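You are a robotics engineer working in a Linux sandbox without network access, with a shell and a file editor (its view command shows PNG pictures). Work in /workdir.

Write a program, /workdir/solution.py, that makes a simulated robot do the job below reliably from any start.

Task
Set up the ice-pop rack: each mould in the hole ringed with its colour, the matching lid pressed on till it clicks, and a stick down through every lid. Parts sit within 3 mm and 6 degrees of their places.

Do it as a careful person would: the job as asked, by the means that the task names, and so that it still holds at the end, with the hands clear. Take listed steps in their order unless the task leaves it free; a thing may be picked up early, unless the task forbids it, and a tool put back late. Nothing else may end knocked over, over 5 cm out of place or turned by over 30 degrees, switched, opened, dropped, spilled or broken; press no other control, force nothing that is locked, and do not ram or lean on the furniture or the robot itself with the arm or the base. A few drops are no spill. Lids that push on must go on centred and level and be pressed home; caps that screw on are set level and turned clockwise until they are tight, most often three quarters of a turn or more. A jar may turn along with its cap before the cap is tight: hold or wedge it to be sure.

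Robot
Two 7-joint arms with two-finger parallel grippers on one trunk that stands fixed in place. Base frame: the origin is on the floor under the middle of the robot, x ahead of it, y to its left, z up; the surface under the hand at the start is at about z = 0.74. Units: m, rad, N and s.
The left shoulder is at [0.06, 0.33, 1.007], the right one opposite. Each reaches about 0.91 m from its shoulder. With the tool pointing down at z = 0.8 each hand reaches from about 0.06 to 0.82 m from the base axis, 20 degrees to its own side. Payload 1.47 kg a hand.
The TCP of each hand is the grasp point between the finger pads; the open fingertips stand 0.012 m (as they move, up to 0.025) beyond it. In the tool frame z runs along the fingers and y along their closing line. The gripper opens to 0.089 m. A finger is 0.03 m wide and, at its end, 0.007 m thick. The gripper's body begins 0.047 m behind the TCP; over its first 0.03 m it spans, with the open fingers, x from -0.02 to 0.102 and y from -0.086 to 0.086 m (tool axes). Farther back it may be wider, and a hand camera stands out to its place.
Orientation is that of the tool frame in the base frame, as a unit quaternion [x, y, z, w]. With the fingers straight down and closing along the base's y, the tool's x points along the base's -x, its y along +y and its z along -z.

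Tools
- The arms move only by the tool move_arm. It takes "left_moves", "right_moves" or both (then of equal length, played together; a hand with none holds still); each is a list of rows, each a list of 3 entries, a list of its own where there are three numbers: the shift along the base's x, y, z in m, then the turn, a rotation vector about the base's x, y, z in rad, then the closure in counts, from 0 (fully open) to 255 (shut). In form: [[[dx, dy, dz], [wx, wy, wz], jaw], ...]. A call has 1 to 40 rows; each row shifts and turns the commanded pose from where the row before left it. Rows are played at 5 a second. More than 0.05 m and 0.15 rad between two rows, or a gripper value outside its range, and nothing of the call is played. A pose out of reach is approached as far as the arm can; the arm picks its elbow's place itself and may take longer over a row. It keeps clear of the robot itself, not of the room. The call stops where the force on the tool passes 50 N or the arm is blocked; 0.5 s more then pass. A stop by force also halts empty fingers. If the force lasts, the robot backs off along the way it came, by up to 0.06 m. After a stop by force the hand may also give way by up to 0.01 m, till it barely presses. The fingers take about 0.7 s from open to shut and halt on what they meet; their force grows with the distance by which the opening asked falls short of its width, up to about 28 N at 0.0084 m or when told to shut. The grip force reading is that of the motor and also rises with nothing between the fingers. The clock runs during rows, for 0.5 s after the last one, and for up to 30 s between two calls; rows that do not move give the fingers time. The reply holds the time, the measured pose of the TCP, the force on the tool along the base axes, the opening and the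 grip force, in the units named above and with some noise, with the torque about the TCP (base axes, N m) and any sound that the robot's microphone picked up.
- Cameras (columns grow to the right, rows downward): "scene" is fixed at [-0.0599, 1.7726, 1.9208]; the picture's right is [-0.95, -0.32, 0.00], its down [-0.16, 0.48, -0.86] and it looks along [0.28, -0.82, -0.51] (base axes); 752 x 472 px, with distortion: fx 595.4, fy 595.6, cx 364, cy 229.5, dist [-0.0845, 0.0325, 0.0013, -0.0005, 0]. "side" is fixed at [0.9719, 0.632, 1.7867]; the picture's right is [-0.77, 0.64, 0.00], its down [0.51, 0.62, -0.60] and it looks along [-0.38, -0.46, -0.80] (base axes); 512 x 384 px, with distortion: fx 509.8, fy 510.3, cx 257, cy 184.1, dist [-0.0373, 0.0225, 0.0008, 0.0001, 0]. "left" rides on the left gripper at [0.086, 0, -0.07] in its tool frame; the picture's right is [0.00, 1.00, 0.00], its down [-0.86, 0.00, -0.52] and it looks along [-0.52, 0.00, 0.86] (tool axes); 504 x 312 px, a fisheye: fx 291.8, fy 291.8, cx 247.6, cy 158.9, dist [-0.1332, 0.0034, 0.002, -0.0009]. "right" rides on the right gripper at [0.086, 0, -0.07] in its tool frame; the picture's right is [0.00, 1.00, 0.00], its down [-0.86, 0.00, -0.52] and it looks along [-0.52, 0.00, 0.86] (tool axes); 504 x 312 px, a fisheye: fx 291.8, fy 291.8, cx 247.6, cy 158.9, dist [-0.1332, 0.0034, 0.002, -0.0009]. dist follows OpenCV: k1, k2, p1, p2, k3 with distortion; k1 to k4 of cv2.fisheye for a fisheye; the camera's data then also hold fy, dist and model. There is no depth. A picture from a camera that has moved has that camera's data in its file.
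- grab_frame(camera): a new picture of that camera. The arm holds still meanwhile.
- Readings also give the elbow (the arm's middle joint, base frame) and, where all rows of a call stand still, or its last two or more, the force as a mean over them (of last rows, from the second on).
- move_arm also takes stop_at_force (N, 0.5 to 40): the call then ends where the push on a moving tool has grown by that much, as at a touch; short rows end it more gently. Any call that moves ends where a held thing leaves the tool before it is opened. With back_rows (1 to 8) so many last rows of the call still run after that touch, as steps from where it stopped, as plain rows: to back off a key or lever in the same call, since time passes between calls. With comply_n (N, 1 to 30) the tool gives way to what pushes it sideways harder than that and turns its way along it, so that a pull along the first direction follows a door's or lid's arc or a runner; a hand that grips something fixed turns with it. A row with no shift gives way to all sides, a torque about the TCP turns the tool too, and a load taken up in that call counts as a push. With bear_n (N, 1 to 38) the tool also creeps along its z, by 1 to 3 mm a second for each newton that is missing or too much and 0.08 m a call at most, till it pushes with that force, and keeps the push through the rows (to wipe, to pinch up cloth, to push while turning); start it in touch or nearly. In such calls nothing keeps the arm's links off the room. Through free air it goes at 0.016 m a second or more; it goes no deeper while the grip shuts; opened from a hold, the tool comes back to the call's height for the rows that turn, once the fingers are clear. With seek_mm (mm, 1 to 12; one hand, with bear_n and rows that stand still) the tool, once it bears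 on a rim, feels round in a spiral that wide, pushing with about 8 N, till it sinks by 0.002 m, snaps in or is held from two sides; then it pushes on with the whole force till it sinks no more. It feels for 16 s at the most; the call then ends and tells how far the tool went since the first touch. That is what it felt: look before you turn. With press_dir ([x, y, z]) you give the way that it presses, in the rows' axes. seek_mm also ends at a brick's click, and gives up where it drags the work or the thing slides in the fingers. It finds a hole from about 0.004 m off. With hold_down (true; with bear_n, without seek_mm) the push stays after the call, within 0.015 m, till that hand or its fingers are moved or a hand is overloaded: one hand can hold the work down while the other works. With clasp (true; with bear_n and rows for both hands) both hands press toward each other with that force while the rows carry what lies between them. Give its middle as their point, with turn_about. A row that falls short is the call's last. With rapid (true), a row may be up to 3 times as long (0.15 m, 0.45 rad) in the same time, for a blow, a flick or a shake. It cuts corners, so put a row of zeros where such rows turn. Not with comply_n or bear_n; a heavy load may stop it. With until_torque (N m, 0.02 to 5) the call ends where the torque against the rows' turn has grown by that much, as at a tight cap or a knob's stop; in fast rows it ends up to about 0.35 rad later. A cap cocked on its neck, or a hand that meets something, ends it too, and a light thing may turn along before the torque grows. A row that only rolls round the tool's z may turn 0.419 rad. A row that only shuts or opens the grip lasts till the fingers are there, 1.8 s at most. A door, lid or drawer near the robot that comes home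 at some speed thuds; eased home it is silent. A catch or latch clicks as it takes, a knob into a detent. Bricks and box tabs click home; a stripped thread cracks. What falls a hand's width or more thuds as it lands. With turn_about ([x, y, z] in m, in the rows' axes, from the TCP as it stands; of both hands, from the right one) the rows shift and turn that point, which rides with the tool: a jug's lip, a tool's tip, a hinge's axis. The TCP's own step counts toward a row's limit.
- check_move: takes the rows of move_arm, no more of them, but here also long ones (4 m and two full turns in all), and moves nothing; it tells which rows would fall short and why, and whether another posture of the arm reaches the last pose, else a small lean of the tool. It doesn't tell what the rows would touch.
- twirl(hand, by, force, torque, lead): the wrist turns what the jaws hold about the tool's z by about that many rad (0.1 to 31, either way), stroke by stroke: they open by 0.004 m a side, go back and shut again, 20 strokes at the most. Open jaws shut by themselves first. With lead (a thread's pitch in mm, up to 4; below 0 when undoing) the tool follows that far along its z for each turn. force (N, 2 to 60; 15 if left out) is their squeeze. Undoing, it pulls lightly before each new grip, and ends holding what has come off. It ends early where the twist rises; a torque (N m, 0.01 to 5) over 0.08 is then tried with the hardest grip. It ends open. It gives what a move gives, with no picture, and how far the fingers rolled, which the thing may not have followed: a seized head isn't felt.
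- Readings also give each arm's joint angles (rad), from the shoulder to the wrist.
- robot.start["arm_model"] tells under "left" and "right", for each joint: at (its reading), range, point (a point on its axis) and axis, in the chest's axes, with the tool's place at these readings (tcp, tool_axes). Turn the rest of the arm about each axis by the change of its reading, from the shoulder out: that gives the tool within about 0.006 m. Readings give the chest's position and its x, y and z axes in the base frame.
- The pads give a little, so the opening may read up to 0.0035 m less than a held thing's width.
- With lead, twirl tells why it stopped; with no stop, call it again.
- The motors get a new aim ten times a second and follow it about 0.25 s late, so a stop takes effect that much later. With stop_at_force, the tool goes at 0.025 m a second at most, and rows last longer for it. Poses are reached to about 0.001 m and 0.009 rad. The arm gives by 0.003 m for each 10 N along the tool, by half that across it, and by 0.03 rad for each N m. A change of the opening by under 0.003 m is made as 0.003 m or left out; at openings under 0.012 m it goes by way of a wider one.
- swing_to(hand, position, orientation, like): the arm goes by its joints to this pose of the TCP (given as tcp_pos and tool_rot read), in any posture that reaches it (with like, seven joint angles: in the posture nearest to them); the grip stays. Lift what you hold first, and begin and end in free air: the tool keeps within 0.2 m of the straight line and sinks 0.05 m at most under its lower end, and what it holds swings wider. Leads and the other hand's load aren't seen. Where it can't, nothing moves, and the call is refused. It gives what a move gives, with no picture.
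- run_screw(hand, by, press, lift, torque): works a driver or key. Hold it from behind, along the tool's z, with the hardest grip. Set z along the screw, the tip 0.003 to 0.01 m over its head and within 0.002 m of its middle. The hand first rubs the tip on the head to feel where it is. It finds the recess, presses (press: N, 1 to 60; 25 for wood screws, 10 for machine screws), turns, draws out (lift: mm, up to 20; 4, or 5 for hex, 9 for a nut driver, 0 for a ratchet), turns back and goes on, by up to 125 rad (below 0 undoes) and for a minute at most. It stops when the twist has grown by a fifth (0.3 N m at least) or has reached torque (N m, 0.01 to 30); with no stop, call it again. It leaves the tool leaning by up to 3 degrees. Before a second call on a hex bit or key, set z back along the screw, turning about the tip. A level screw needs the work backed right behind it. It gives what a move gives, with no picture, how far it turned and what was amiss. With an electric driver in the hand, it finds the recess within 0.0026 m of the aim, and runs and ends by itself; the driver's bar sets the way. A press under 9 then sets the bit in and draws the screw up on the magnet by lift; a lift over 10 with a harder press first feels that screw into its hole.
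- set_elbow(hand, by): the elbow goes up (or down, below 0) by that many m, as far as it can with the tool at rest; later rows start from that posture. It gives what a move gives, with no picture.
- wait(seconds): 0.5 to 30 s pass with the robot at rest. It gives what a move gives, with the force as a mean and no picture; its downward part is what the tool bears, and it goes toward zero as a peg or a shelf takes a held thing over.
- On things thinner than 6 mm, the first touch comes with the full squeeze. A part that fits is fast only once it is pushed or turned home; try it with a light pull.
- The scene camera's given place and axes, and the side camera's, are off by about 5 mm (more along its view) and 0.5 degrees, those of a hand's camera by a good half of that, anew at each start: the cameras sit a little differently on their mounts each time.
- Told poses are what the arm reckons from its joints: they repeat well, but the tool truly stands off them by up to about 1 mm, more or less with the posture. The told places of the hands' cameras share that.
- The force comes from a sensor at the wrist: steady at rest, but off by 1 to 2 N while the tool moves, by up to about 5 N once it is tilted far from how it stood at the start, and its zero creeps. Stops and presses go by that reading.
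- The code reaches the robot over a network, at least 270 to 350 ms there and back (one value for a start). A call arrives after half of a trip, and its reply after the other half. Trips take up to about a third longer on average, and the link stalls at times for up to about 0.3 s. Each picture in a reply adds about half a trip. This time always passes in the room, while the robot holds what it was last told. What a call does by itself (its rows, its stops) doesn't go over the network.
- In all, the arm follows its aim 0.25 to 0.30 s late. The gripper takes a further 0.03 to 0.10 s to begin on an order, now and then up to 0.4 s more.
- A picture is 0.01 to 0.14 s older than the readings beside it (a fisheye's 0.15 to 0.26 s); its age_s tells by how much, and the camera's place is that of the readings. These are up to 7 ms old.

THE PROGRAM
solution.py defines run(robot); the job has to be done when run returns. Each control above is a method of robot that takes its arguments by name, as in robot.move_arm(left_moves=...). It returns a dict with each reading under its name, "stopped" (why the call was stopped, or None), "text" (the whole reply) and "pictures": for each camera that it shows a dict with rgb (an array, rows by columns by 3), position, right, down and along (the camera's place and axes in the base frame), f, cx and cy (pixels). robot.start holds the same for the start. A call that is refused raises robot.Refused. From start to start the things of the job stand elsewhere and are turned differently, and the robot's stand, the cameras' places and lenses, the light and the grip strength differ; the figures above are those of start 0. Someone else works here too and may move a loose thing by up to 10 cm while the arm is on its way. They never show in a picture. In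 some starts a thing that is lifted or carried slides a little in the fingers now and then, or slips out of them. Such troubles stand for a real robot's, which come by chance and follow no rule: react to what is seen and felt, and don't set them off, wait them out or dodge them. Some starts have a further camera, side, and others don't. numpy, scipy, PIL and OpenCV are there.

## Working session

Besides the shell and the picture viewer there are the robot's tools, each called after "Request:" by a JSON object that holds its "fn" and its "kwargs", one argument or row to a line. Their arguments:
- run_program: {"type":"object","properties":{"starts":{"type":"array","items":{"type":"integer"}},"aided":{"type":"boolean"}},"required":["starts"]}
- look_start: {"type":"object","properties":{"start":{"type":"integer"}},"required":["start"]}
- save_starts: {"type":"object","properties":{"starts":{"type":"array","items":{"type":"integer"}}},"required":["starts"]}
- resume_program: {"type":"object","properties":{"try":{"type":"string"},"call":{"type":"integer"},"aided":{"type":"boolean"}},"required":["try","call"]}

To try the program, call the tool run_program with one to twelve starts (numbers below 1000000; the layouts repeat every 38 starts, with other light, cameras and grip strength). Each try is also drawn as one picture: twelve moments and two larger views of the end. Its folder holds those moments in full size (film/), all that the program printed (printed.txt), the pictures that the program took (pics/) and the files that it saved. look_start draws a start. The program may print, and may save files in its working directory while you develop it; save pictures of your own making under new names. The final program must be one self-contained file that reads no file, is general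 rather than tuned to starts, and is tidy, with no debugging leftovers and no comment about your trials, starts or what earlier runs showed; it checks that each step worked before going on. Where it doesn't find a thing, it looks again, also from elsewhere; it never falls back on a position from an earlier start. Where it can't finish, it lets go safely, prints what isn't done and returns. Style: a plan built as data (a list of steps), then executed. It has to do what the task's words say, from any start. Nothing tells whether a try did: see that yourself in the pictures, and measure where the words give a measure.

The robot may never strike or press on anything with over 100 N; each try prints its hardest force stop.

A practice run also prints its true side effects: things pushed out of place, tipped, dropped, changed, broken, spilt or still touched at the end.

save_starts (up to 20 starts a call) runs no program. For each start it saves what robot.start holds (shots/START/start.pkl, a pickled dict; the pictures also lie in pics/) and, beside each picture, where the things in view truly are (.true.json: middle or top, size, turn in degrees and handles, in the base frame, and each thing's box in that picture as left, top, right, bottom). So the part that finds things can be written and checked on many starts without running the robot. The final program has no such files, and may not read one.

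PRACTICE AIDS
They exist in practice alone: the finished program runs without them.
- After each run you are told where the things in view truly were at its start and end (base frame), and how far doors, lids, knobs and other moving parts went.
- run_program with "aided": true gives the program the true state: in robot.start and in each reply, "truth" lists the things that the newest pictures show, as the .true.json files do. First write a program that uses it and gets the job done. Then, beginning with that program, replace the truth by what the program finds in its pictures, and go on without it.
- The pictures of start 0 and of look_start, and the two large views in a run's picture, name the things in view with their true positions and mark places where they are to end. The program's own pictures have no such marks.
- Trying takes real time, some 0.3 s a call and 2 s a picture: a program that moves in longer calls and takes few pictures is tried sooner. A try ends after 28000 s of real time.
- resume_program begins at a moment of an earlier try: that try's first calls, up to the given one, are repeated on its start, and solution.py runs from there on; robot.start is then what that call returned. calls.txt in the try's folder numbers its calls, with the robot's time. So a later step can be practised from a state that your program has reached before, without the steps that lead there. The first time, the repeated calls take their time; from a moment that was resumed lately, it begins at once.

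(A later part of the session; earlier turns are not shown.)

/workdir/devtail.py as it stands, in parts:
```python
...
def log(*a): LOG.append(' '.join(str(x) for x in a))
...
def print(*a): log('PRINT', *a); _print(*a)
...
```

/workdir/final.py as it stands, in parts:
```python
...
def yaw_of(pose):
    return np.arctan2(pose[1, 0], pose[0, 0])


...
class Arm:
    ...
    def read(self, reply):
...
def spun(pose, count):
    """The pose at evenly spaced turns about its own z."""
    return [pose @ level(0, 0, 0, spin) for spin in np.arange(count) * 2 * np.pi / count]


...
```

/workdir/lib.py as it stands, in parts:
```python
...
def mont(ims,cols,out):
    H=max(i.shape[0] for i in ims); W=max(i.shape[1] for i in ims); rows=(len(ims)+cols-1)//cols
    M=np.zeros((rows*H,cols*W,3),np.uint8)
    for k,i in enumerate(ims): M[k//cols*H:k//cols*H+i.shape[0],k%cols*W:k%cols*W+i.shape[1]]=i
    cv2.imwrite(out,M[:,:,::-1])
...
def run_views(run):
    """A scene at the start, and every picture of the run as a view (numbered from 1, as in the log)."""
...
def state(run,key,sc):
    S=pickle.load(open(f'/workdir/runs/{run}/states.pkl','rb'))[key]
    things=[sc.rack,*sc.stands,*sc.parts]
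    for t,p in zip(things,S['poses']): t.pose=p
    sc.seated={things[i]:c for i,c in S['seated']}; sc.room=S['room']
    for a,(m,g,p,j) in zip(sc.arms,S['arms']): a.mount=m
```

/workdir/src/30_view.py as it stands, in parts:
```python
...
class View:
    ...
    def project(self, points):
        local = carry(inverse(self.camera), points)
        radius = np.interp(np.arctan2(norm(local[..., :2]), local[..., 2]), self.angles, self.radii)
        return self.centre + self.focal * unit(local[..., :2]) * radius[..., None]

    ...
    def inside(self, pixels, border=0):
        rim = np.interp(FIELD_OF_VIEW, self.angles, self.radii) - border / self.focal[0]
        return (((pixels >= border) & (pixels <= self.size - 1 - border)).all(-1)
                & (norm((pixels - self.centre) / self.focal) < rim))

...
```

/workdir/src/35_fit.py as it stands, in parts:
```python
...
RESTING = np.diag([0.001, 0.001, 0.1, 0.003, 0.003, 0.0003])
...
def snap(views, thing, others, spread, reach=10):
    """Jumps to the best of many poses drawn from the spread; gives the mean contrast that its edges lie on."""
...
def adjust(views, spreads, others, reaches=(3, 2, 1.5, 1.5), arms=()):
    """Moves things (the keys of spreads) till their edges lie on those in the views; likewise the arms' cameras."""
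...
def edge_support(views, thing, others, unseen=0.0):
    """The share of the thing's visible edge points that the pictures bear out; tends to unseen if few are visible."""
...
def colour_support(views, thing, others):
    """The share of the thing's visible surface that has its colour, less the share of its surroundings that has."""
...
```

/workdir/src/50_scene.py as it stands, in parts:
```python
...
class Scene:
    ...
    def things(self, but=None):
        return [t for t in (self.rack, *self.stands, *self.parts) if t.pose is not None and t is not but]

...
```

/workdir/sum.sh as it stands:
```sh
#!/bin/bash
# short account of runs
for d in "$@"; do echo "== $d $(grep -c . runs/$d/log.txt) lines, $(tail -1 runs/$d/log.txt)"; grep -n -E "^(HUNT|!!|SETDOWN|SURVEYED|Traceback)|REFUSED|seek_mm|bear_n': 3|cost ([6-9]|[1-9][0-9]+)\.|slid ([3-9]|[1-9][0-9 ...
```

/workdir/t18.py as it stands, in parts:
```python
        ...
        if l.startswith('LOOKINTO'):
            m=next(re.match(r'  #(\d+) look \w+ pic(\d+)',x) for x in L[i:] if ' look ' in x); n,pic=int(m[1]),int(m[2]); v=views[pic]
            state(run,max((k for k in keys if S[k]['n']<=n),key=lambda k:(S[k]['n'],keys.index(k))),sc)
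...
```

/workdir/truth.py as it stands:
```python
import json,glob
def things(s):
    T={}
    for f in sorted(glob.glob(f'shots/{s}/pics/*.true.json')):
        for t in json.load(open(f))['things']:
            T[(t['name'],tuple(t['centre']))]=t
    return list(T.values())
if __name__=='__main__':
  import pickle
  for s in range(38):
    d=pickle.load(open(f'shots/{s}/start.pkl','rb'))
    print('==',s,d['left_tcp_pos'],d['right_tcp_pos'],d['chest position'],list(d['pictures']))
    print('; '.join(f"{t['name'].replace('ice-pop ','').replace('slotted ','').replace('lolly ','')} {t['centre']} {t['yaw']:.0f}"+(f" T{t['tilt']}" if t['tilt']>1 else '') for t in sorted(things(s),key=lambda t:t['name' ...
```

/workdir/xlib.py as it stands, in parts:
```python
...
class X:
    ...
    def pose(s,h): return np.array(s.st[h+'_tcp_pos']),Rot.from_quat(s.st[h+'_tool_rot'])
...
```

Request:
{"fn": "run_program", "kwargs": {
  "starts": [4,6,7],
  "aided": true
}}

```text
start 4: the program ran to its end; ended at 1493 s after 617 calls; force stops 0; side effects: ip rack is still touched; picture: runs/015_start4/film.png
truly, at the start (base frame, m): ice-pop rack middle [0.458, -0.026, 0.77], turned 179.0 degrees; red ice-pop mould middle [0.697, -0.075, 0.777], turned -17.0 degrees; lolly stick middle [0.672, 0.273, 0.807], turned -90.0 degrees; yellow ice-pop mould middle [0.672, 0.006, 0.777], turned 3.0 degrees; lolly stick middle [0.672, 0.239, 0.807], turned -90.0 degrees; green ice-pop mould middle [0.603, -0.168, 0.777], turned 81.0 degrees; lolly stick middle [0.672, 0.205, 0.807], turned -90.0 degrees; purple ice-pop mould middle [0.55, 0.291, 0.777], turned 107.0 degrees; lolly stick middle [0.672, -0.263, 0.807], turned -90.0 degrees; white ice-pop mould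 middle [0.786, -0.283, 0.777], turned 29.0 degrees; lolly stick middle [0.672, -0.297, 0.807], turned -90.0 degrees; orange ice-pop mould middle [0.426, 0.259, 0.777], turned -103.0 degrees; lolly stick middle [0.672, -0.331, 0.807], turned -90.0 degrees; red slotted lid middle [0.616, 0.417, 0.749], turned 161.0 degrees; yellow slotted lid middle [0.347, -0.25, 0.749], turned 52.0 degrees; green slotted lid middle [0.555, -0.309, 0.749], turned 42.0 degrees
truly, at the end (base frame, m): ice-pop rack middle [0.456, -0.029, 0.77], turned -179.0 degrees; red ice-pop mould middle [0.536, -0.074, 0.787], turned -3.0 degrees; lolly stick middle [0.494, 0.08, 0.741], turned -96.0 degrees; yellow ice-pop mould middle [0.457, -0.075, 0.787], turned -22.0 degrees; lolly stick middle [0.456, 0.004, 0.81], turned 2.0 degrees; green ice-pop mould middle [0.377, -0.076, 0.787], turned 108.0 degrees; lolly stick middle [0.376, 0.004, 0.81], turned 1.0 degrees; purple ice-pop mould middle [0.536, 0.006, 0.787], turned 74.0 degrees; lolly stick middle [0.377, -0.076, 0.81], turned 179.0 degrees; white ice-pop mould middle [0.456, 0.004, 0.787], turned 87.0 degrees; lolly stick middle [0.457, -0.075, 0.81], turned -180.0 degrees; orange ice-pop mould middle [0.376, 0.004, 0.787], turned -136.0 degrees; lolly stick middle [0.536, -0.074, 0.81], turned 1.0 degrees; red slotted lid middle [0.536, -0.074, 0.825], turned -179.0 degrees; yellow slotted lid middle [0.457, -0.075, 0.825], turned 0.0 degrees; green slotted lid middle [0.377, -0.076, 0.825], turned -1.0 degrees
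white mould: the white mould is not where it was; looking again
purple stick: the wood stick slipped out of the fingers; looking again
purple stick: the fingers met something on their way to the wood stick; looking again
purple stick: the fingers met something on their way to the wood stick; looking again
purple stick: the fingers met something on their way to the wood stick; looking again
purple stick: the fingers met something on their way to the wood stick; looking again
purple stick: the fingers met something on their way to the wood stick; looking again
in pick
    raise Setback(f"the fingers met something on their way to the {part}")
          ~~~~~~~^^^^^^^^^^^^^^^^^^^^^^^^^^^^^^^^^^^^^^^^^^^^^^^^^^^^^^^^^
  File "solution.py", line 1805, in _setback
    if SETBACKS[0] > MAX_SETBACKS: raise RuntimeError('dev: too many setbacks')
                                   ^^^^^^^^^^^^^^^^^^^^^^^^^^^^^^^^^^^^^^^^^^^^
RuntimeError: dev: too many setbacks

start 6: the program ran to its end; ended at 2353 s after 880 calls; force stops 0; side effects: none; picture: runs/015_start6/film.png
truly, at the start (base frame, m): ice-pop rack middle [0.619, -0.05, 0.77], turned -169.0 degrees; red ice-pop mould middle [0.544, -0.512, 0.777], turned 23.0 degrees; lolly stick middle [0.672, 0.273, 0.807], turned -90.0 degrees; yellow ice-pop mould middle [0.397, 0.105, 0.777], turned 77.0 degrees; lolly stick middle [0.672, 0.239, 0.807], turned -90.0 degrees; green ice-pop mould middle [0.774, -0.303, 0.777], turned 92.0 degrees; lolly stick middle [0.672, 0.205, 0.807], turned -90.0 degrees; purple ice-pop mould middle [0.714, 0.258, 0.777], turned -98.0 degrees; lolly stick middle [0.672, -0.263, 0.807], turned -90.0 degrees; white ice-pop mould middle [0.288, -0.125, 0.777],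 turned -109.0 degrees; lolly stick middle [0.672, -0.297, 0.807], turned -90.0 degrees; orange ice-pop mould middle [0.311, 0.105, 0.777], turned -95.0 degrees; lolly stick middle [0.672, -0.331, 0.807], turned -90.0 degrees; red slotted lid middle [0.541, 0.322, 0.749], turned 99.0 degrees; yellow slotted lid middle [0.579, -0.207, 0.749], turned 107.0 degrees; green slotted lid middle [0.446, -0.237, 0.749], turned 165.0 degrees
truly, at the end (base frame, m): ice-pop rack middle [0.619, -0.05, 0.77], turned -169.0 degrees; red ice-pop mould middle [0.706, -0.079, 0.787], turned 66.0 degrees; lolly stick middle [0.475, 0.122, 0.745], turned -21.0 degrees; yellow ice-pop mould middle [0.628, -0.095, 0.787], turned 51.0 degrees; lolly stick middle [0.691, -0.002, 0.81], turned -169.0 degrees; green ice-pop mould middle [0.549, -0.109, 0.787], turned 98.0 degrees; lolly stick middle [0.534, -0.032, 0.81], turned 8.0 degrees; purple ice-pop mould middle [0.69, -0.002, 0.787], turned -136.0 degrees; lolly stick middle [0.549, -0.109, 0.81], turned -168.0 degrees; white ice-pop mould middle [0.612, -0.016, 0.787], turned -78.0 degrees; lolly stick middle [0.628, -0.095, 0.81], turned -169.0 degrees; orange ice-pop mould middle [0.534, -0.032, 0.787], turned -98.0 degrees; lolly stick middle [0.707, -0.079, 0.81], turned -170.0 degrees; red slotted lid middle [0.706, -0.079, 0.825], turned 11.0 degrees; yellow slotted lid middle [0.628, -0.095, 0.825], turned -169.0 degrees; green slotted lid middle [0.549, -0.109, 0.825], turned -169.0 degrees
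green mould: the green mould is not where it was; looking again
white stick: the wood stick does not go into its place; looking again
white stick: the wood stick does not go into its place; looking again
white stick: the wood stick does not go into its place; looking again
white stick: the wood stick does not go into its place; looking again
not done: the stick for the white hole is not in place

start 7: the program ran to its end; ended at 1020 s after 439 calls; force stops 0; side effects: none; picture: runs/015_start7/film.png
truly, at the start (base frame, m): ice-pop rack middle [0.463, -0.128, 0.77], turned -14.0 degrees; red ice-pop mould middle [0.595, -0.296, 0.777], turned -99.0 degrees; lolly stick middle [0.722, 0.173, 0.807], turned -90.0 degrees; yellow ice-pop mould middle [0.472, 0.083, 0.777], turned -179.0 degrees; lolly stick middle [0.722, 0.139, 0.807], turned -90.0 degrees; green ice-pop mould middle [0.678, -0.241, 0.777], turned -104.0 degrees; lolly stick middle [0.722, 0.105, 0.807], turned -90.0 degrees; purple ice-pop mould middle [0.686, 0.007, 0.777], turned 60.0 degrees; lolly stick middle [0.722, -0.363, 0.807], turned -90.0 degrees; white ice-pop mould middle [0.512, -0.361, 0.777], turned -156.0 degrees; lolly stick middle [0.722, -0.397, 0.807], turned -90.0 degrees; orange ice-pop mould middle [0.774, 0.076, 0.777], turned -107.0 degrees; lolly stick middle [0.722, -0.431, 0.807], turned -90.0 degrees; red slotted lid middle [0.63, 0.122, 0.749], turned 23.0 degrees; yellow slotted lid middle [0.811, -0.434, 0.749], turned -58.0 degrees; green slotted lid middle [0.744, -0.103, 0.749], turned -161.0 degrees
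truly, at the end (base frame, m): ice-pop rack middle [0.463, -0.128, 0.77], turned -14.0 degrees; red ice-pop mould middle [0.396, -0.064, 0.787], turned -53.0 degrees; lolly stick middle [0.551, -0.103, 0.81], turned -13.0 degrees; yellow ice-pop mould middle [0.474, -0.083, 0.787], turned 170.0 degrees; lolly stick middle [0.474, -0.083, 0.81], turned -11.0 degrees; green ice-pop mould middle [0.551, -0.103, 0.787], turned -84.0 degrees; lolly stick middle [0.377, -0.142, 0.81], turned -14.0 degrees; purple ice-pop mould middle [0.377, -0.142, 0.787], turned 64.0 degrees; lolly stick middle [0.454, -0.161, 0.81], turned -14.0 degrees; white ice-pop mould middle [0.455, -0.161, 0.787], turned -125.0 degrees; lolly stick middle [0.532, -0.18, 0.81], turned -14.0 degrees; orange ice-pop mould middle [0.532, -0.181, 0.787], turned -141.0 degrees; lolly stick middle [0.396, -0.064, 0.81], turned -13.0 degrees; red slotted lid middle [0.396, -0.064, 0.825], turned -13.0 degrees; yellow slotted lid middle [0.474, -0.083, 0.825], turned -11.0 degrees; green slotted lid middle [0.551, -0.103, 0.825], turned 166.0 degrees
purple mould: the purple mould is not where it was; looking again
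```

```bash
cd /workdir; N=60 ./sum.sh 015_start4 015_start6 015_start7
```

```text
== 015_start4 939 lines, cpu 148.66544083199997
50:SURVEYED missing [] seated 0 cpu 64
163:!! SETBACK the white mould is not where it was
200:HUNT white mould
208:SURVEYED missing [] seated 4 cpu 88
276:    load green lid slid 3.0 [377.9 -70.  848.9] yaw 0.6 lean 1.6 | err [-0.1  0.   0.9] yaw 1.6 truetilt 1
486:    load wood stick slid 5.1 [456.1 -72.5 898.2] yaw -0.6 lean 1.8 | err [-0.9 -0.5 -2.8] yaw -0.6 truetilt 1
606:!! SETBACK the wood stick slipped out of the fingers
631:HUNT wood stick
643:SURVEYED missing [] seated 17 cpu 120
644:PICK wood stick [493.5  79.9 741.6] yaw 83.5 lean 90.2 by right lean +36>-54 w 0.01 skim cost 248.1 to purple
655:!! SETBACK the fingers met something on their way to the wood stick
683:SURVEYED missing [] seated 17 cpu 124
684:PICK wood stick [494.   80.5 742.9] yaw 83.4 lean 90.2 by right lean -36>+54 w 0.01 skim cost 195.2 to purple
695:!! SETBACK the fingers met something on their way to the wood stick
723:SURVEYED missing [] seated 17 cpu 129
724:PICK wood stick [494.   80.1 742.5] yaw 83.6 lean 90.0 by right lean +36>-54 w 0.01 skim cost 153.8 to purple
736:!! SETBACK the fingers met something on their way to the wood stick
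766:SURVEYED missing [] seated 17 cpu 134
767:PICK wood stick [493.8  80.5 742. ] yaw 83.6 lean 90.0 by right lean -36>+54 w 0.01 skim cost 149.0 to purple
778:!! SETBACK the fingers met something on their way to the wood stick
807:SURVEYED missing [] seated 17 cpu 139
859:SURVEYED missing [] seated 17 cpu 141
860:PICK wood stick [493.8  80.9 742.5] yaw 83.5 lean 89.9 by right lean +36>-54 w 0.01 skim cost 143.2 to purple
872:!! SETBACK the fingers met something on their way to the wood stick
903:SURVEYED missing [] seated 17 cpu 146
904:PICK wood stick [494.3  80.6 743.1] yaw 83.6 lean 89.9 by right lean -36>+54 w 0.01 skim cost 150.0 to purple
915:!! SETBACK the fingers met something on their way to the wood stick
916:Traceback (most recent call last):
== 015_start6 1291 lines, cpu 374.418411028
50:HUNT purple mould
59:SURVEYED missing [] seated 0 cpu 80
69:!! SETBACK the green mould is not where it was
105:HUNT green mould
113:HUNT purple mould
121:SURVEYED missing [] seated 0 cpu 117
535:    load wood stick slid 3.0 [706.8 -80.7 900.8] yaw 10.7 lean 0.9 | err [-0.2  0.3 -2.2] yaw 0.7 truetilt 1
608:    load wood stick slid 3.7 [611.9 -16.4 900.8] yaw -173.7 lean 1.4 | err [-0.1 -0.4 -4.2] yaw -0.7 truetilt 1
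626:!! SETBACK the wood stick does not go into its place
628:SETDOWN wood stick
664:HUNT wood stick
680:SURVEYED missing [] seated 16 cpu 155
681:PICK wood stick [483.1 135.  749.8] yaw 80.0 lean 89.2 by left lean +35>-54 w 0.002 skim cost 8.5 to purple
702:    load wood stick slid 5.8 [690.6  -0.6 909.7] yaw 10.1 lean 1.2 | err [ 1.6  0.4 -0.3] yaw -0.9 truetilt 1
761:!! SETBACK the wood stick does not go into its place
763:SETDOWN wood stick
797:HUNT wood stick
810:SURVEYED missing [] seated 17 cpu 180
811:PICK wood stick [439.7 199.8 745.9] yaw 0.1 lean 89.8 by left lean +36>-54 w 0.002 skim cost 8.9 to white
832:    load wood stick slid 3.8 [613.  -15.8 919.5] yaw 10.4 lean 1.0 | err [2.  0.2 1.5] yaw -0.6 truetilt 0
855:    load wood stick slid 3.2 [613.1 -13.2 914.8] yaw 11.2 lean 0.6 | err [ 1.1  2.8 -2.2] yaw 0.2 truetilt 2
861:!! SETBACK the wood stick does not go into its place
863:SETDOWN wood stick
898:HUNT wood stick
933:HUNT wood stick
945:SURVEYED missing ['wood stick'] seated 17 cpu 252
996:HUNT wood stick
1009:SURVEYED missing [] seated 17 cpu 268
1022:SETDOWN wood stick
1031:PICK wood stick [ 420. -210.  745.] yaw 158.6 lean 90.0 by left lean -45>+45 w 0.002 skim cost 9.2 to white
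1083:!! SETBACK the wood stick does not go into its place
1085:SETDOWN wood stick
1119:HUNT wood stick
1142:HUNT wood stick
1167:SURVEYED missing ['wood stick'] seated 17 cpu 329
1216:HUNT wood stick
1258:HUNT wood stick
1264:SURVEYED missing ['wood stick'] seated 17 cpu 375
== 015_start7 657 lines, cpu 105.21338548599999
49:SURVEYED missing [] seated 0 cpu 66
190:!! SETBACK the purple mould is not where it was
226:HUNT purple mould
233:SURVEYED missing [] seated 5 cpu 91
310:  #193 t464.1 move r n8 {'bear_n': 10, 'seek_mm': 4} p[469.3 -87.8 846.4] F[1.4, 10.6, 6.2] w54.0 q7 1 el1.30   ['the right tool went since the fi
343:  #218 t532.6 move l n8 {'bear_n': 10, 'seek_mm': 4} p[396.9 -63.4 842. ] F[0.2, 0.2, 6.2] w54.0 q7 3 el1.26   ['the left tool went since the firs
374:  #241 t579.5 move r n8 {'bear_n': 10, 'seek_mm': 4} p[ 531.7 -179.7  841.3] F[-0.5, -0.7, 0.9] w54.0 q7 77 el1.28 STOP stopped in row 8 (right ha
618:    load wood stick slid 3.5 [ 374.5 -141.6  904.4] yaw -14.8 lean 2.2 | err [-1.5  0.4 -0.6] yaw -0.8 truetilt 2
```

View /workdir/runs/015_start4/film.png

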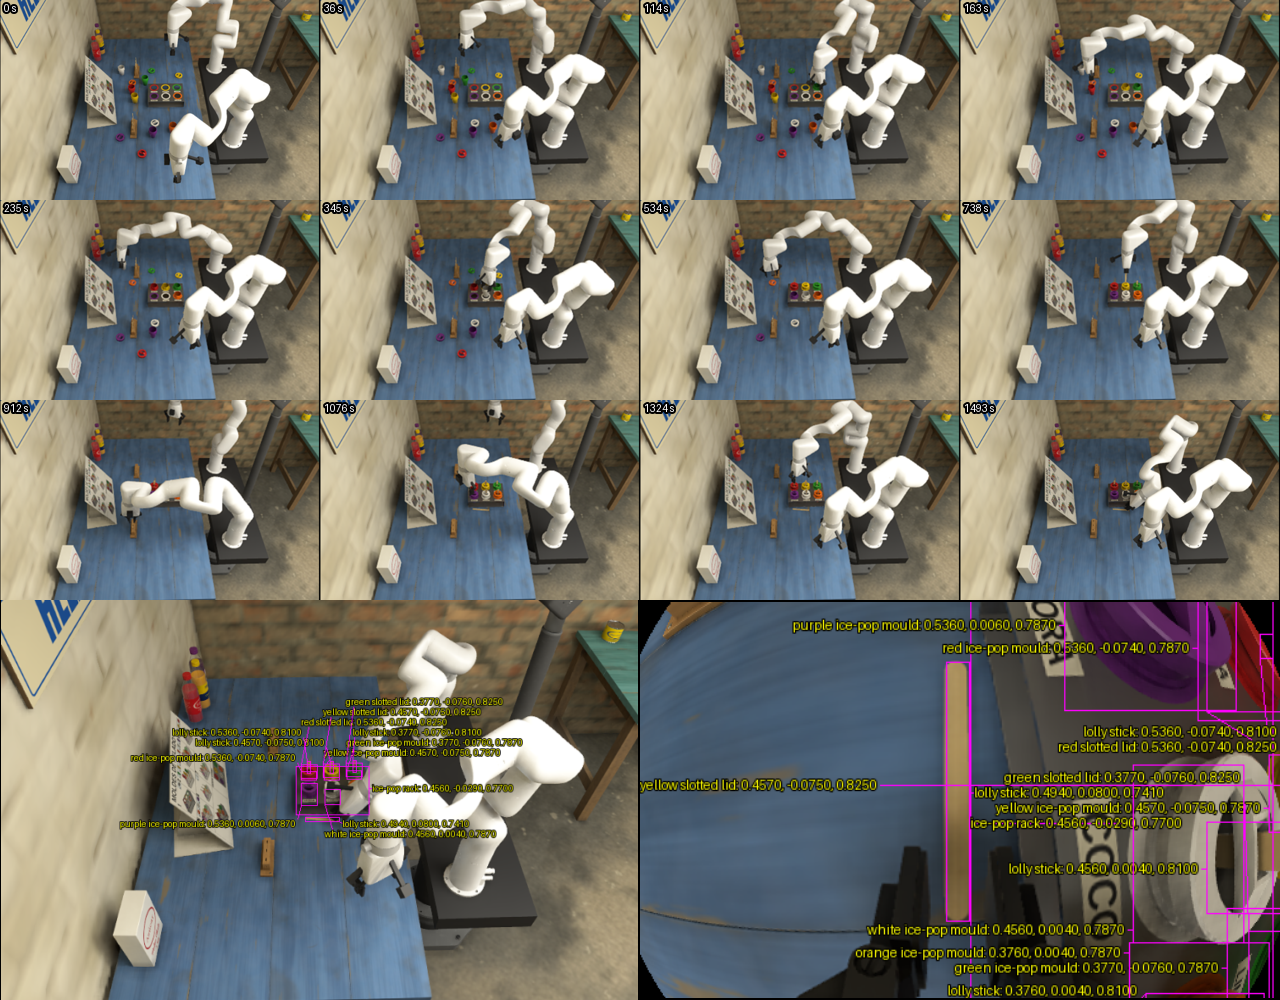

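```bash
cd /workdir; sed -n 575,690p runs/015_start6/log.txt | cut -c1-230
```

```text
  #383 t947.9 move l n12  p[557.1   2.6 924.8] F[0.5, 0.4, -0.1] w89.0 q7 91 el1.25   
  #384 look left pic92
    shows_stick True
PICK wood stick [671.9 238.7 807. ] yaw 90.2 lean 0.2 by left lean -0>+0 w 0.002 cost 0.3 to white
  #385 t956.0 move l n27  p[671.9 237.6 942.2] F[0.2, 0.3, -0.2] w19.5 q7 -73 el1.23   
  #386 look left pic93
    track wood stand True e 0.80 moved [ 0.1  0.2 -0. ] 
  #387 t958.4 move l n4  p[671.7 239.  897.1] F[0.3, 0.5, 0.1] w19.5 q7 -71 el1.22   
  #388 look left pic94
    track wood stand True e 0.84 moved [ 0.1  0.2 -0.1] 
  #389 t961.3 move l n7 {'stop_at_force': 4.0} p[671.8 238.7 867.5] F[0.3, 0.4, 0.3] w19.5 q7 -70 el1.21   
  #390 t963.3 move l n3  p[671.7 238.6 867.5] F[0.3, 0.3, 0.2] w1.9 q7 -70 el1.21   
  #391 t965.2 move l n5  p[671.4 239.  913.8] F[0.5, 0.6, 0.0] w1.9 q7 -72 el1.22   
PUT wood stick
  #392 t970.5 move l n22  p[ 612.9  -16.3 1002.5] F[0.4, 0.4, 0.1] w1.9 q7 43 el1.19   
  #393 t972.3 move l n4  p[612.7 -16.6 965. ] F[0.3, 0.5, 0.1] w1.9 q7 44 el1.20   
WATCH
  #394 check every row is in reach
  #395 t976.6 move r n15  p[ 613.9 -218.6 1054.1] F[0.2, 0.0, -0.2] w89.0 q7 82 el1.28   
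  #396 look left pic95
    track grey rack True e 0.84 moved [-0.2  0.2  0.5] | err [-0.6  0.3  0.5] yaw -0.5 truetilt 0
  #397 look right pic96
    load wood stick slid 0.5 [612.8 -16.7 904.3] yaw -172.8 lean 0.1 | err [-0.2  0.3  0.3] yaw -0.8 truetilt 1
  #398 t982.3 move r n15  p[ 379.8 -520.1 1049.8] F[-0.5, 0.0, -0.2] w89.0 q7 90 el1.30   
  #399 t983.9 move l n3  p[612.7 -16.2 956.1] F[0.2, 0.6, 0.2] w1.9 q7 44 el1.20   
  #400 t985.8 move l n22 {'stop_at_force': 2.5} p[612.8 -16.1 950. ] F[0.1, 0.8, 0.6] w1.9 q7 44 el1.20 STOP stopped in row 4 (left hand): the force on the tool changed by as much as was asked; the commanded pose now lies on the r
  #401 t987.3 move l n3  p[612.2 -16.1 964.7] F[0.4, 0.4, 0.1] w1.9 q7 43 el1.20   
WATCH
  #402 check every row is in reach
  #403 t991.6 move r n15  p[ 614.2 -217.9 1053.4] F[0.3, 0.2, -0.1] w89.0 q7 82 el1.28   
  #404 look left pic97
    track grey rack True e 0.85 moved [ 0.4 -0.3 -1.4] | err [-0.1  0.  -0.9] yaw -0.5 truetilt 0
  #405 look right pic98
    load wood stick slid 3.7 [611.9 -16.4 900.8] yaw -173.7 lean 1.4 | err [-0.1 -0.4 -4.2] yaw -0.7 truetilt 1
  #406 t994.8 move l n3  p[613.8 -15.7 967.4] F[0.4, 0.3, -0.1] w1.9 q7 43 el1.19   
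  #407 t998.8 move r n15  p[ 379.6 -519.9 1050.5] F[-0.7, 0.1, 0.2] w89.0 q7 90 el1.30   
  #408 t1000.4 move l n3  p[614.6 -16.  958.2] F[0.5, 0.4, 0.2] w1.9 q7 44 el1.19   
  #409 t1002.1 move l n23 {'stop_at_force': 2.5} p[614.  -16.  949.7] F[0.3, 0.4, 0.6] w1.9 q7 44 el1.19 STOP stopped in row 4 (left hand): the force on the tool changed by as much as was asked; the commanded pose now lies on the 
  #410 t1003.8 move l n3  p[614.6 -16.2 967.3] F[0.2, 0.3, 0.0] w1.9 q7 43 el1.19   
WATCH
  #411 check every row is in reach
  #412 t1008.0 move r n15  p[ 613.8 -218.1 1053. ] F[0.0, 0.1, -0.2] w89.0 q7 82 el1.27   
  #413 look left pic99
    track grey rack True e 0.85 moved [-0.3 -0.2  1.1] | err [-0.4 -0.2  0.2] yaw -0.5 truetilt 0
  #414 look right pic100
    load wood stick slid 0.3 [613.2 -17.  903.4] yaw -172.9 lean 0.2 | err [ 0.2 -1.  -3.6] yaw -0.9 truetilt 0
  #415 t1013.7 move r n15  p[ 380.3 -520.7 1050.4] F[-0.6, 0.1, -0.1] w89.0 q7 90 el1.30   
  #416 t1015.3 move l n3  p[613.4 -15.4 958.6] F[0.3, 0.6, 0.1] w1.9 q7 43 el1.20   
  #417 t1016.8 move l n3  p[614.2 -16.1 959.4] F[0.3, 0.4, -0.2] w1.9 q7 43 el1.19   
  #418 t1018.8 move l n23 {'stop_at_force': 2.5} p[614.8 -16.4 949.8] F[0.3, 0.8, 0.7] w1.9 q7 44 el1.19 STOP stopped in row 5 (left hand): the force on the tool changed by as much as was asked; the commanded pose now lies on the 
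  #419 t1020.4 move l n3  p[613.1 -15.6 967.8] F[0.2, 0.7, -0.1] w1.9 q7 43 el1.19   
!! SETBACK the wood stick does not go into its place
PRINT white stick: the wood stick does not go into its place; looking again
SETDOWN wood stick
  #420 t1028.6 move l n23  p[ 489.3  169.6 1005.8] F[1.5, -0.7, -0.7] w1.9 q7 -121 el1.30   
  #421 t1031.1 move l n8  p[488.7 169.5 846.4] F[1.8, -0.7, -0.7] w1.9 q7 -136 el1.27   
  #422 look left pic101
    load wood stick slid 0.2 [479.1 119.7 807.6] yaw 79.8 lean 54.1 | err [-0.9 -3.3 -2.4] yaw -1.2 truetilt 54
  #423 t1033.3 move l n3  p[489.9 170.  846.7] F[1.6, -0.7, -0.7] w1.9 q7 -136 el1.27   
  #424 t1035.6 move l n7 {'stop_at_force': 3.0} p[489.  170.  818.1] F[1.6, -0.6, -0.8] w1.9 q7 -138 el1.26   
  #425 t1037.5 move l n5 {'stop_at_force': 2.5} p[489.7 169.9 812.2] F[1.8, 0.2, 0.5] w1.9 q7 -139 el1.25   
  #426 t1039.2 move l n3  p[489.7 169.7 810.9] F[1.5, -0.5, -0.5] w19.8 q7 -139 el1.25   
  #427 t1041.2 move l n5  p[489.2 169.8 886.3] F[1.5, -0.6, -0.8] w19.8 q7 -132 el1.28   
  #428 t1043.0 move l n3  p[489.2 169.6 886.3] F[1.7, -0.5, -0.9] w30.1 q7 -132 el1.28   
SURVEY
  #429 t1044.6 move l n3  p[489.1 169.3 924.8] F[1.7, -0.6, -1.1] w30.1 q7 -129 el1.29   
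  #430 t1049.2 move l n16  p[ 581.4  169.9 1050.5] F[0.3, 0.3, -0.1] w88.3 q7 -123 el1.28   
  #431 look left pic102
  #432 t1054.6 move l n19  p[ 560.2  150.  1050.7] F[0.4, 0.3, -0.3] w88.3 q7 -32 el1.28   
  #433 look left pic103
  #434 t1060.0 move l n19  p[ 579.6  150.3 1049.7] F[0.5, 0.2, -0.2] w88.3 q7 56 el1.28   
  #435 look left pic104
  #436 t1065.0 move l n17  p[ 539.9  169.6 1049.9] F[0.4, 0.0, -0.2] w88.3 q7 134 el1.29   
  #437 look left pic105
  #438 t1069.5 move l n15  p[ 380.   519.7 1050.3] F[0.3, -0.1, -0.1] w88.3 q7 95 el1.30   
  #439 t1073.5 move r n15  p[ 540.6 -169.1 1050.5] F[-0.7, -0.1, -0.2] w89.0 q7 134 el1.29   
  #440 look right pic106
  #441 t1078.5 move r n17  p[ 579.6 -150.6 1050.3] F[-0.6, 0.3, -0.1] w89.0 q7 56 el1.28   
  #442 look right pic107
  #443 t1083.9 move r n19  p[ 560.5 -150.2 1050.6] F[-0.4, -0.1, -0.1] w89.0 q7 -33 el1.28   
  #444 look right pic108
  #445 t1089.2 move r n19  p[ 579.8 -170.3 1050.8] F[-0.6, 0.2, -0.2] w89.0 q7 -124 el1.28   
  #446 look right pic109
    track grey rack True e 0.92 moved [ 0.4  0.6 -0.2] | err [-0.   0.4 -0. ] yaw -0.4 truetilt 0
    track wood stand True e 0.91 moved [ 0.  -0.8  0. ] 
    track wood stand True e 0.87 moved [-0.2  0.7 -0.9] 
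    refine wood stick 0.10 (e 0.52) [483.9 125.6 775.1] yaw 80.5 lean 54.1 moved [ 3.9  5.6 -0.4] | err [ 1.9 -6.4 30.1] yaw 0.5 truetilt 90
    refine white lid 0.59 (e 0.73) [613.3 -16.5 823.9] yaw 10.8 lean 2.1 moved [ 0.4 -0.5 -0.5] 
    refine purple lid 0.78 (e 0.80) [690.3  -2.5 823.7] yaw -169.1 lean 2.7 moved [-1.1 -1.2 -0.4] 
HUNT wood stick
LOOKINTO
  #447 t1094.5 move r n11  p[579.7   6.  924.2] F[-0.5, -0.2, 0.0] w89.0 q7 -104 el1.22   
  #448 look right pic110
    shows_stick False
LOOKINTO
  #449 t1097.5 move r n7  p[658.2  21.  925.1] F[-0.6, 0.2, -0.2] w89.0 q7 -109 el1.13   
  #450 look right pic111
    shows_stick False
    search wood stick 0.58 [481.6 132.8 744.6] yaw 57.0 lean 90.2 | err [-0.4  0.8 -0.4] yaw -23.0 truetilt 90
  #451 t1109.6 move r n21  p[ 379.4 -519.2 1050.4] F[-0.3, 0.1, -0.1] w89.0 q7 -89 el1.30   
  #452 t1113.8 move l n16  p[507.4 162.6 924.2] F[0.4, 0.6, 0.0] w88.3 q7 71 el1.30   
  #453 look left pic112
  #454 t1120.7 move l n27  p[474.7  95.2 925.6] F[0.6, 0.6, 0.2] w88.3 q7 -69 el1.30   
  #455 look left pic113
    search wood stick 0.69 [483.1 135.  749.8] yaw 165.3 lean 89.2 | err [1.1 3.  4.8] yaw 85.3 truetilt 90
SURVEYED missing [] seated 16 cpu 155
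PICK wood stick [483.1 135.  749.8] yaw 80.0 lean 89.2 by left lean +35>-54 w 0.002 skim cost 8.5 to purple
  #456 t1139.4 move l n32  p[490.9 183.4 925.2] F[1.0, -0.5, -0.5] w19.5 q7 61 el1.30   
  #457 t1141.3 move l n5  p[491.5 185.1 850.5] F[1.1, -0.1, -0.8] w19.5 q7 54 el1.29   
  #458 look left pic114
    refine wood stick 0.74 (e 0.78) [483.2 134.8 749.9] yaw 78.3 lean 89.1 moved [ 0.1 -0.1  0.1] | err [1.2 2.8 4.9] yaw -1.7 truetilt 90
  #459 t1143.6 move l n4  p[491.8 183.6 806.1] F[1.3, -0.5, -0.5] w19.5 q7 49 el1.27   
  #460 look left pic115
    refine wood stick 0.71 (e 0.79) [483.4 135.2 749.8] yaw 78.1 lean 89.1 moved [ 0.2  0.3 -0. ] | err [1.4 3.2 4.8] yaw -1.9 truetilt 90
  #461 t1146.5 move l n7 {'stop_at_force': 3.0} p[491.8 184.8 780.5] F[0.9, -0.4, -0.5] w19.2 q7 45 el1.26   
  #462 t1150.1 move l n14 {'stop_at_force': 2.0} p[492.  185.1 770. ] F[0.9, -0.5, -0.2] w19.2 q7 44 el1.26 STOP stopped in row 13 (left hand): the force on the tool changed by as much as was asked; the commanded pose now lies on 
```

```bash
cd /workdir; grep -n "white lid" runs/015_start6/log.txt | cut -c1-200; cat > t19.py <<'E'
from lib import *
sc,first,views=run_views('015_start6')
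ims=[]
for n in (95,96,110,99):
    v=views[n]; u=v.project(np.array([0.6125,-0.0165,0.834])).round().astype(int)
    x0,y0=np.clip(u[0]-60,0,504-120),np.clip(u[1]-50,0,312-100)
    ims.append(cv2.resize(v.rgb[y0:y0+100,x0:x0+120],None,fx=5,fy=5,interpolation=cv2.INTER_CUBIC))
    for t in v.truth or []:
        if 'white' in t['name'] or 'stick' in t['name']: print(n,t['name'],t['centre'],t['yaw'],t['tilt'])
mont(ims,2,'v/a.png')
E
python t19.py
```

```text
27:    search white lid 0.68 [297.4 341.8 750.1] yaw -10.1 lean 0.1 
42:    refine white lid 0.71 (e 0.80) [297.6 342.2 749.9] yaw -15.6 lean 0.2 moved [-0.   0.1 -0. ] 
98:    refine white lid 0.71 (e 0.82) [297.8 343.2 749.5] yaw -17.0 lean 0.2 moved [ 0.2  0.9 -0.4] 
393:PICK white lid [297.8 343.2 749.5] yaw -17.0 lean 0.2 by right lean -9>-9 w 0.0535 cost 1.0 to white
397:    refine white lid 0.49 (e 0.60) [297.6 342.1 749.6] yaw -22.8 lean 0.3 moved [-0.1 -1.1  0.1] 
400:    refine white lid 0.61 (e 0.74) [298.2 342.7 750.4] yaw -22.7 lean 0.3 moved [0.6 0.5 0.7] 
404:PUT white lid
409:    load white lid slid 1.4 [612.6 -17.  846.7] yaw 8.7 lean 0.1 
424:    refine white lid 0.57 (e 0.62) [614.6 -16.2 825.8] yaw 7.1 lean 3.5 moved [1.4 0.4 1.8] 
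662:    refine white lid 0.59 (e 0.73) [613.3 -16.5 823.9] yaw 10.8 lean 2.1 moved [ 0.4 -0.5 -0.5] 
796:    refine white lid 0.60 (e 0.71) [613.2 -16.7 824.4] yaw 10.8 lean 1.2 moved [ 0.7 -0.7 -0.1] 
897:    refine white lid 0.59 (e 0.73) [613.2 -16.1 823.8] yaw 11.8 lean 2.4 moved [ 0.6 -0.2 -0.5] 
966:    refine white lid 0.55 (e 0.74) [614.3 -17.7 826.2] yaw 14.9 lean 0.2 moved [ 1.8 -1.8  1.9] 
995:    refine white lid 0.59 (e 0.72) [613.1 -16.3 824.3] yaw 16.6 lean 2.2 moved [ 0.7 -0.2 -0.3] 
1118:    refine white lid 0.62 (e 0.72) [612.2 -16.2 823.7] yaw 24.2 lean 1.5 moved [-0.4 -0.2 -0.4] 
1188:    refine white lid 0.66 (e 0.71) [613.5 -14.9 826.7] yaw 27.8 lean 2.6 moved [0.8 1.1 2.5] 
1215:    refine white lid 0.57 (e 0.68) [612.3 -16.4 824.2] yaw 31.0 lean 1.6 moved [-0.3 -0.4 -0.5] 
1284:    refine white lid 0.64 (e 0.67) [611.1 -14.7 826.6] yaw 32.5 lean 2.1 moved [-1.5  1.3  1.9] 
95 lolly stick [0.672, 0.273, 0.807] -90.0 1
95 lolly stick [0.613, -0.017, 0.904] 8.0 1
95 lolly stick [0.534, -0.032, 0.81] 8.0 1
95 lolly stick [0.549, -0.109, 0.81] -168.0 1
95 white ice-pop mould [0.614, -0.017, 0.787] -78.0 0
95 lolly stick [0.628, -0.095, 0.81] -169.0 1
95 lolly stick [0.707, -0.079, 0.81] -170.0 0
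96 lolly stick [0.672, 0.273, 0.807] -90.0 1
96 lolly stick [0.613, -0.017, 0.904] 8.0 1
96 lolly stick [0.534, -0.032, 0.81] 8.0 1
96 lolly stick [0.549, -0.109, 0.81] -168.0 1
96 white ice-pop mould [0.614, -0.017, 0.787] -78.0 0
96 lolly stick [0.628, -0.095, 0.81] -169.0 1
96 lolly stick [0.707, -0.079, 0.81] -170.0 0
110 lolly stick [0.672, 0.273, 0.807] -90.0 1
110 lolly stick [0.482, 0.132, 0.745] -100.0 90
110 lolly stick [0.534, -0.032, 0.81] 8.0 1
110 lolly stick [0.549, -0.109, 0.81] -168.0 1
110 white ice-pop mould [0.613, -0.017, 0.787] -78.0 0
110 lolly stick [0.628, -0.095, 0.81] -169.0 1
110 lolly stick [0.707, -0.079, 0.81] -170.0 0
99 lolly stick [0.672, 0.273, 0.807] -90.0 1
99 lolly stick [0.613, -0.016, 0.907] 8.0 0
99 lolly stick [0.534, -0.032, 0.81] 8.0 1
99 lolly stick [0.549, -0.109, 0.81] -168.0 1
99 white ice-pop mould [0.613, -0.017, 0.787] -78.0 0
99 lolly stick [0.628, -0.095, 0.81] -169.0 1
99 lolly stick [0.707, -0.079, 0.81] -170.0 0
```

View /workdir/v/a.png

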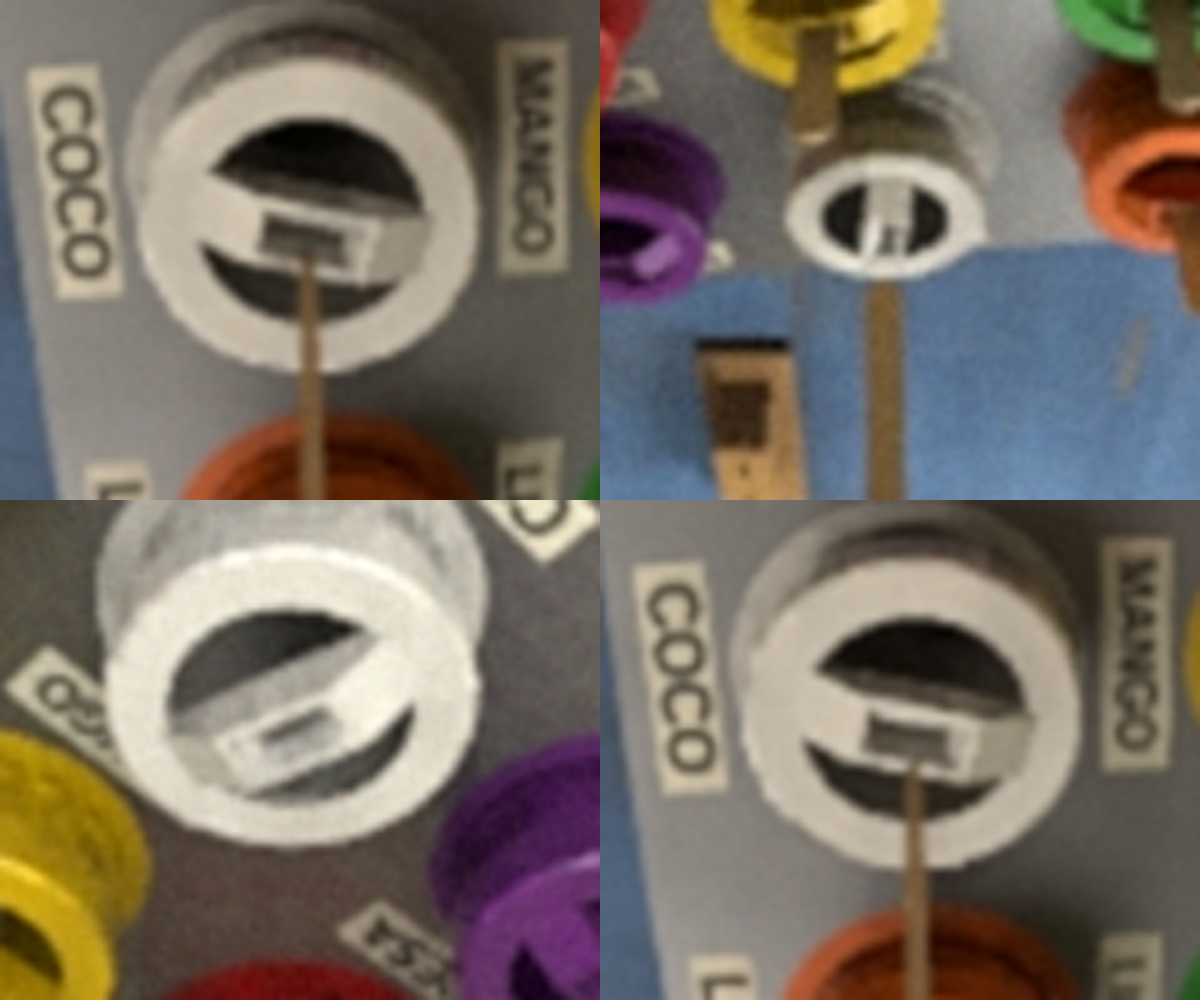

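```bash
cd /workdir; ls runs; sed -n 393,425p runs/015_start6/log.txt | cut -c1-200; cat > t19.py <<'E'
from lib import *
sc,first,views=run_views('015_start6')
state('015_start6',('lid','white'),sc)
lid=sc.lids['white']; p0=lid.pose.copy()
ims=[]
for n in range(1,9):
    v=views[n]; u=v.project(lid.middle).round().astype(int)
    if not v.inside(u): continue
    x0,y0=np.clip(u[0]-30,0,504-60),np.clip(u[1]-25,0,312-50)
    ims.append(cv2.resize(v.rgb[y0:y0+50,x0:x0+60],None,fx=6,fy=6,interpolation=cv2.INTER_CUBIC))
import re
L=open('runs/015_start6/log.txt').read().split('\n')[392:403]
for n in [int(x) for l in L for x in re.findall(r'pic(\d+)',l)]:
    v=views[n]; u=v.project(lid.middle).round().astype(int)
    x0,y0=np.clip(u[0]-90,0,504-180),np.clip(u[1]-75,0,312-150)
    ims.append(cv2.resize(v.rgb[y0:y0+150,x0:x0+180],None,fx=2,fy=2,interpolation=cv2.INTER_CUBIC))
    for p in spun(p0,16)[:8]:
        lid.pose=p; m=snap([v],lid,sc.things(),RESTING); adjust([v],{lid:RESTING},sc.things()); print(n,round(np.degrees(yaw_of(p))),round(m,3),round(np.degrees(yaw_of(lid.pose))),round(edge_support([v],lid,sc.things()),2),round(colour_support([v],lid,sc.things()),2))
mont(ims,3,'v/a.png')
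E
python t19.py
```

```text
003_start0
004_start0
005_start0
006_start0
006_start3
006_start7
007_start12
007_start15
007_start17
007_start25
007_start28
007_start30
007_start31
007_start33
007_start36
007_start5
007_start7
007_start9
008_start3
009_start1
009_start2
009_start3
009_start4
010_start3
011_start1
012_start1
013_start1
013_start2
014_start3
014_start4
014_start5
015_start4
015_start6
015_start7
PICK white lid [297.8 343.2 749.5] yaw -17.0 lean 0.2 by right lean -9>-9 w 0.0535 cost 1.0 to white
  #252 t645.4 move r n17  p[295.3 340.7 925.1] F[-0.5, 0.4, 0.1] w67.5 q7 51 el1.16   
  #253 t647.3 move r n5  p[294.3 341.  841.5] F[-0.6, 0.1, 0.3] w67.5 q7 54 el1.15   
  #254 look right pic65
    refine white lid 0.49 (e 0.60) [297.6 342.1 749.6] yaw -22.8 lean 0.3 moved [-0.1 -1.1  0.1] 
  #255 t649.6 move r n4  p[294.2 341.4 796.3] F[-0.7, 0.0, 0.0] w67.5 q7 60 el1.12   
  #256 look right pic66
    refine white lid 0.61 (e 0.74) [298.2 342.7 750.4] yaw -22.7 lean 0.3 moved [0.6 0.5 0.7] 
  #257 t652.6 move r n6 {'stop_at_force': 4.0} p[294.3 340.9 768.5] F[-0.9, 0.3, 0.5] w67.5 q7 61 el1.12   
  #258 t654.4 move r n3  p[294.3 341.2 768. ] F[-0.8, 0.1, 0.2] w53.8 q7 61 el1.11   
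  #259 t656.2 move r n4  p[294.8 341.4 799.9] F[-0.6, 0.3, -0.3] w53.8 q7 60 el1.13   
PUT white lid
  #260 t661.1 move r n20  p[610.2 -20.1 925.2] F[-0.6, 0.4, -0.1] w53.8 q7 -25 el1.24   
  #261 t663.2 move r n5  p[610.1 -20.  864.5] F[-0.4, 0.5, 0.0] w53.8 q7 -25 el1.23   
  #262 look right pic67
    track grey rack True e 0.90 moved [ 0.  -0.3 -0.3] | err [ 0.1 -0.2 -0.4] yaw -0.5 truetilt 0
    load white lid slid 1.4 [612.6 -17.  846.7] yaw 8.7 lean 0.1 
  #263 t665.9 move r n3  p[611.  -19.  864.5] F[-0.4, 0.3, -0.2] w53.8 q7 -26 el1.23   
  #264 t667.4 move r n3  p[610.1 -20.1 854.6] F[-0.5, 0.3, -0.5] w53.8 q7 -27 el1.23   
  #265 t669.0 move r n3  p[610.  -20.5 853.6] F[-0.4, 0.1, -0.1] w53.8 q7 -26 el1.23   
  #266 t670.5 move r n3  p[610.9 -19.4 853.9] F[-0.4, 0.3, -0.2] w53.8 q7 -26 el1.23   
  #267 t672.8 move r n8 {'stop_at_force': 3.0} p[609.9 -20.7 845.8] F[-0.6, 0.4, -0.2] w53.8 q7 -27 el1.22 STOP stopped in row 7 (right hand): the force on the tool changed by as much as was asked; th
  #268 t674.5 move r n3  p[610.2 -20.7 846. ] F[-0.4, 0.3, 0.1] w67.5 q7 -27 el1.22   
  #269 t676.1 move r n3  p[618.7  -7.  865. ] F[-0.6, 0.4, -0.3] w67.5 q7 -25 el1.22   
  #270 t677.8 move r n3  p[618.6  -7.1 864.8] F[-0.5, 0.4, -0.3] w40.6 q7 -25 el1.22   
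  #271 t679.8 move r n7 {'stop_at_force': 3.0} p[618.9  -7.2 854.6] F[-0.7, 0.4, 0.2] w40.6 q7 -26 el1.22 STOP stopped in row 6 (right hand): the force on the tool changed by as much as was asked; the
  #272 t684.0 move r n27 {'stop_at_force': 18} p[618.1  -3.8 853.9] F[-1.5, 1.7, 2.0] w40.3 q7 -25 el1.21 STOP stopped in row 16 (right hand): the force on the tool changed by as much as was asked; th
  #273 t685.9 move r n5  p[618.6  -7.1 927.6] F[-0.3, 0.3, 0.1] w40.3 q7 -26 el1.23   
  #274 t687.5 move r n3  p[618.4  -3.5 928.2] F[-0.5, 0.0, 0.1] w40.3 q7 -25 el1.23   
  #275 look right pic68
    track grey rack True e 0.90 moved [ 0.3  0.2 -0.2] | err [ 0.4 -0.  -0.5] yaw -0.5 truetilt 0
    refine white lid 0.57 (e 0.62) [614.6 -16.2 825.8] yaw 7.1 lean 3.5 moved [1.4 0.4 1.8] 
PICK purple lid [792.6 374.8 748.9] yaw -152.4 lean 0.2 by left lean -9>-9 w 0.0535 cost 0.9 to purple
65 31 0.0 31 0.0 0.0
65 54 0.0 54 0.0 0.0
65 76 0.0 76 0.0 0.0
65 99 0.0 99 0.0 0.0
65 121 0.0 121 0.0 0.0
65 144 0.0 144 0.0 0.0
65 166 0.0 166 0.0 0.0
65 -171 0.0 -171 0.0 0.0
66 31 0.0 31 0.0 0.0
66 54 0.0 54 0.0 0.0
66 76 0.0 76 0.0 0.0
66 99 0.0 99 0.0 0.0
66 121 0.0 121 0.0 0.0
66 144 0.0 144 0.0 0.0
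66 166 0.0 166 0.0 0.0
66 -171 0.0 -171 0.0 0.0
```

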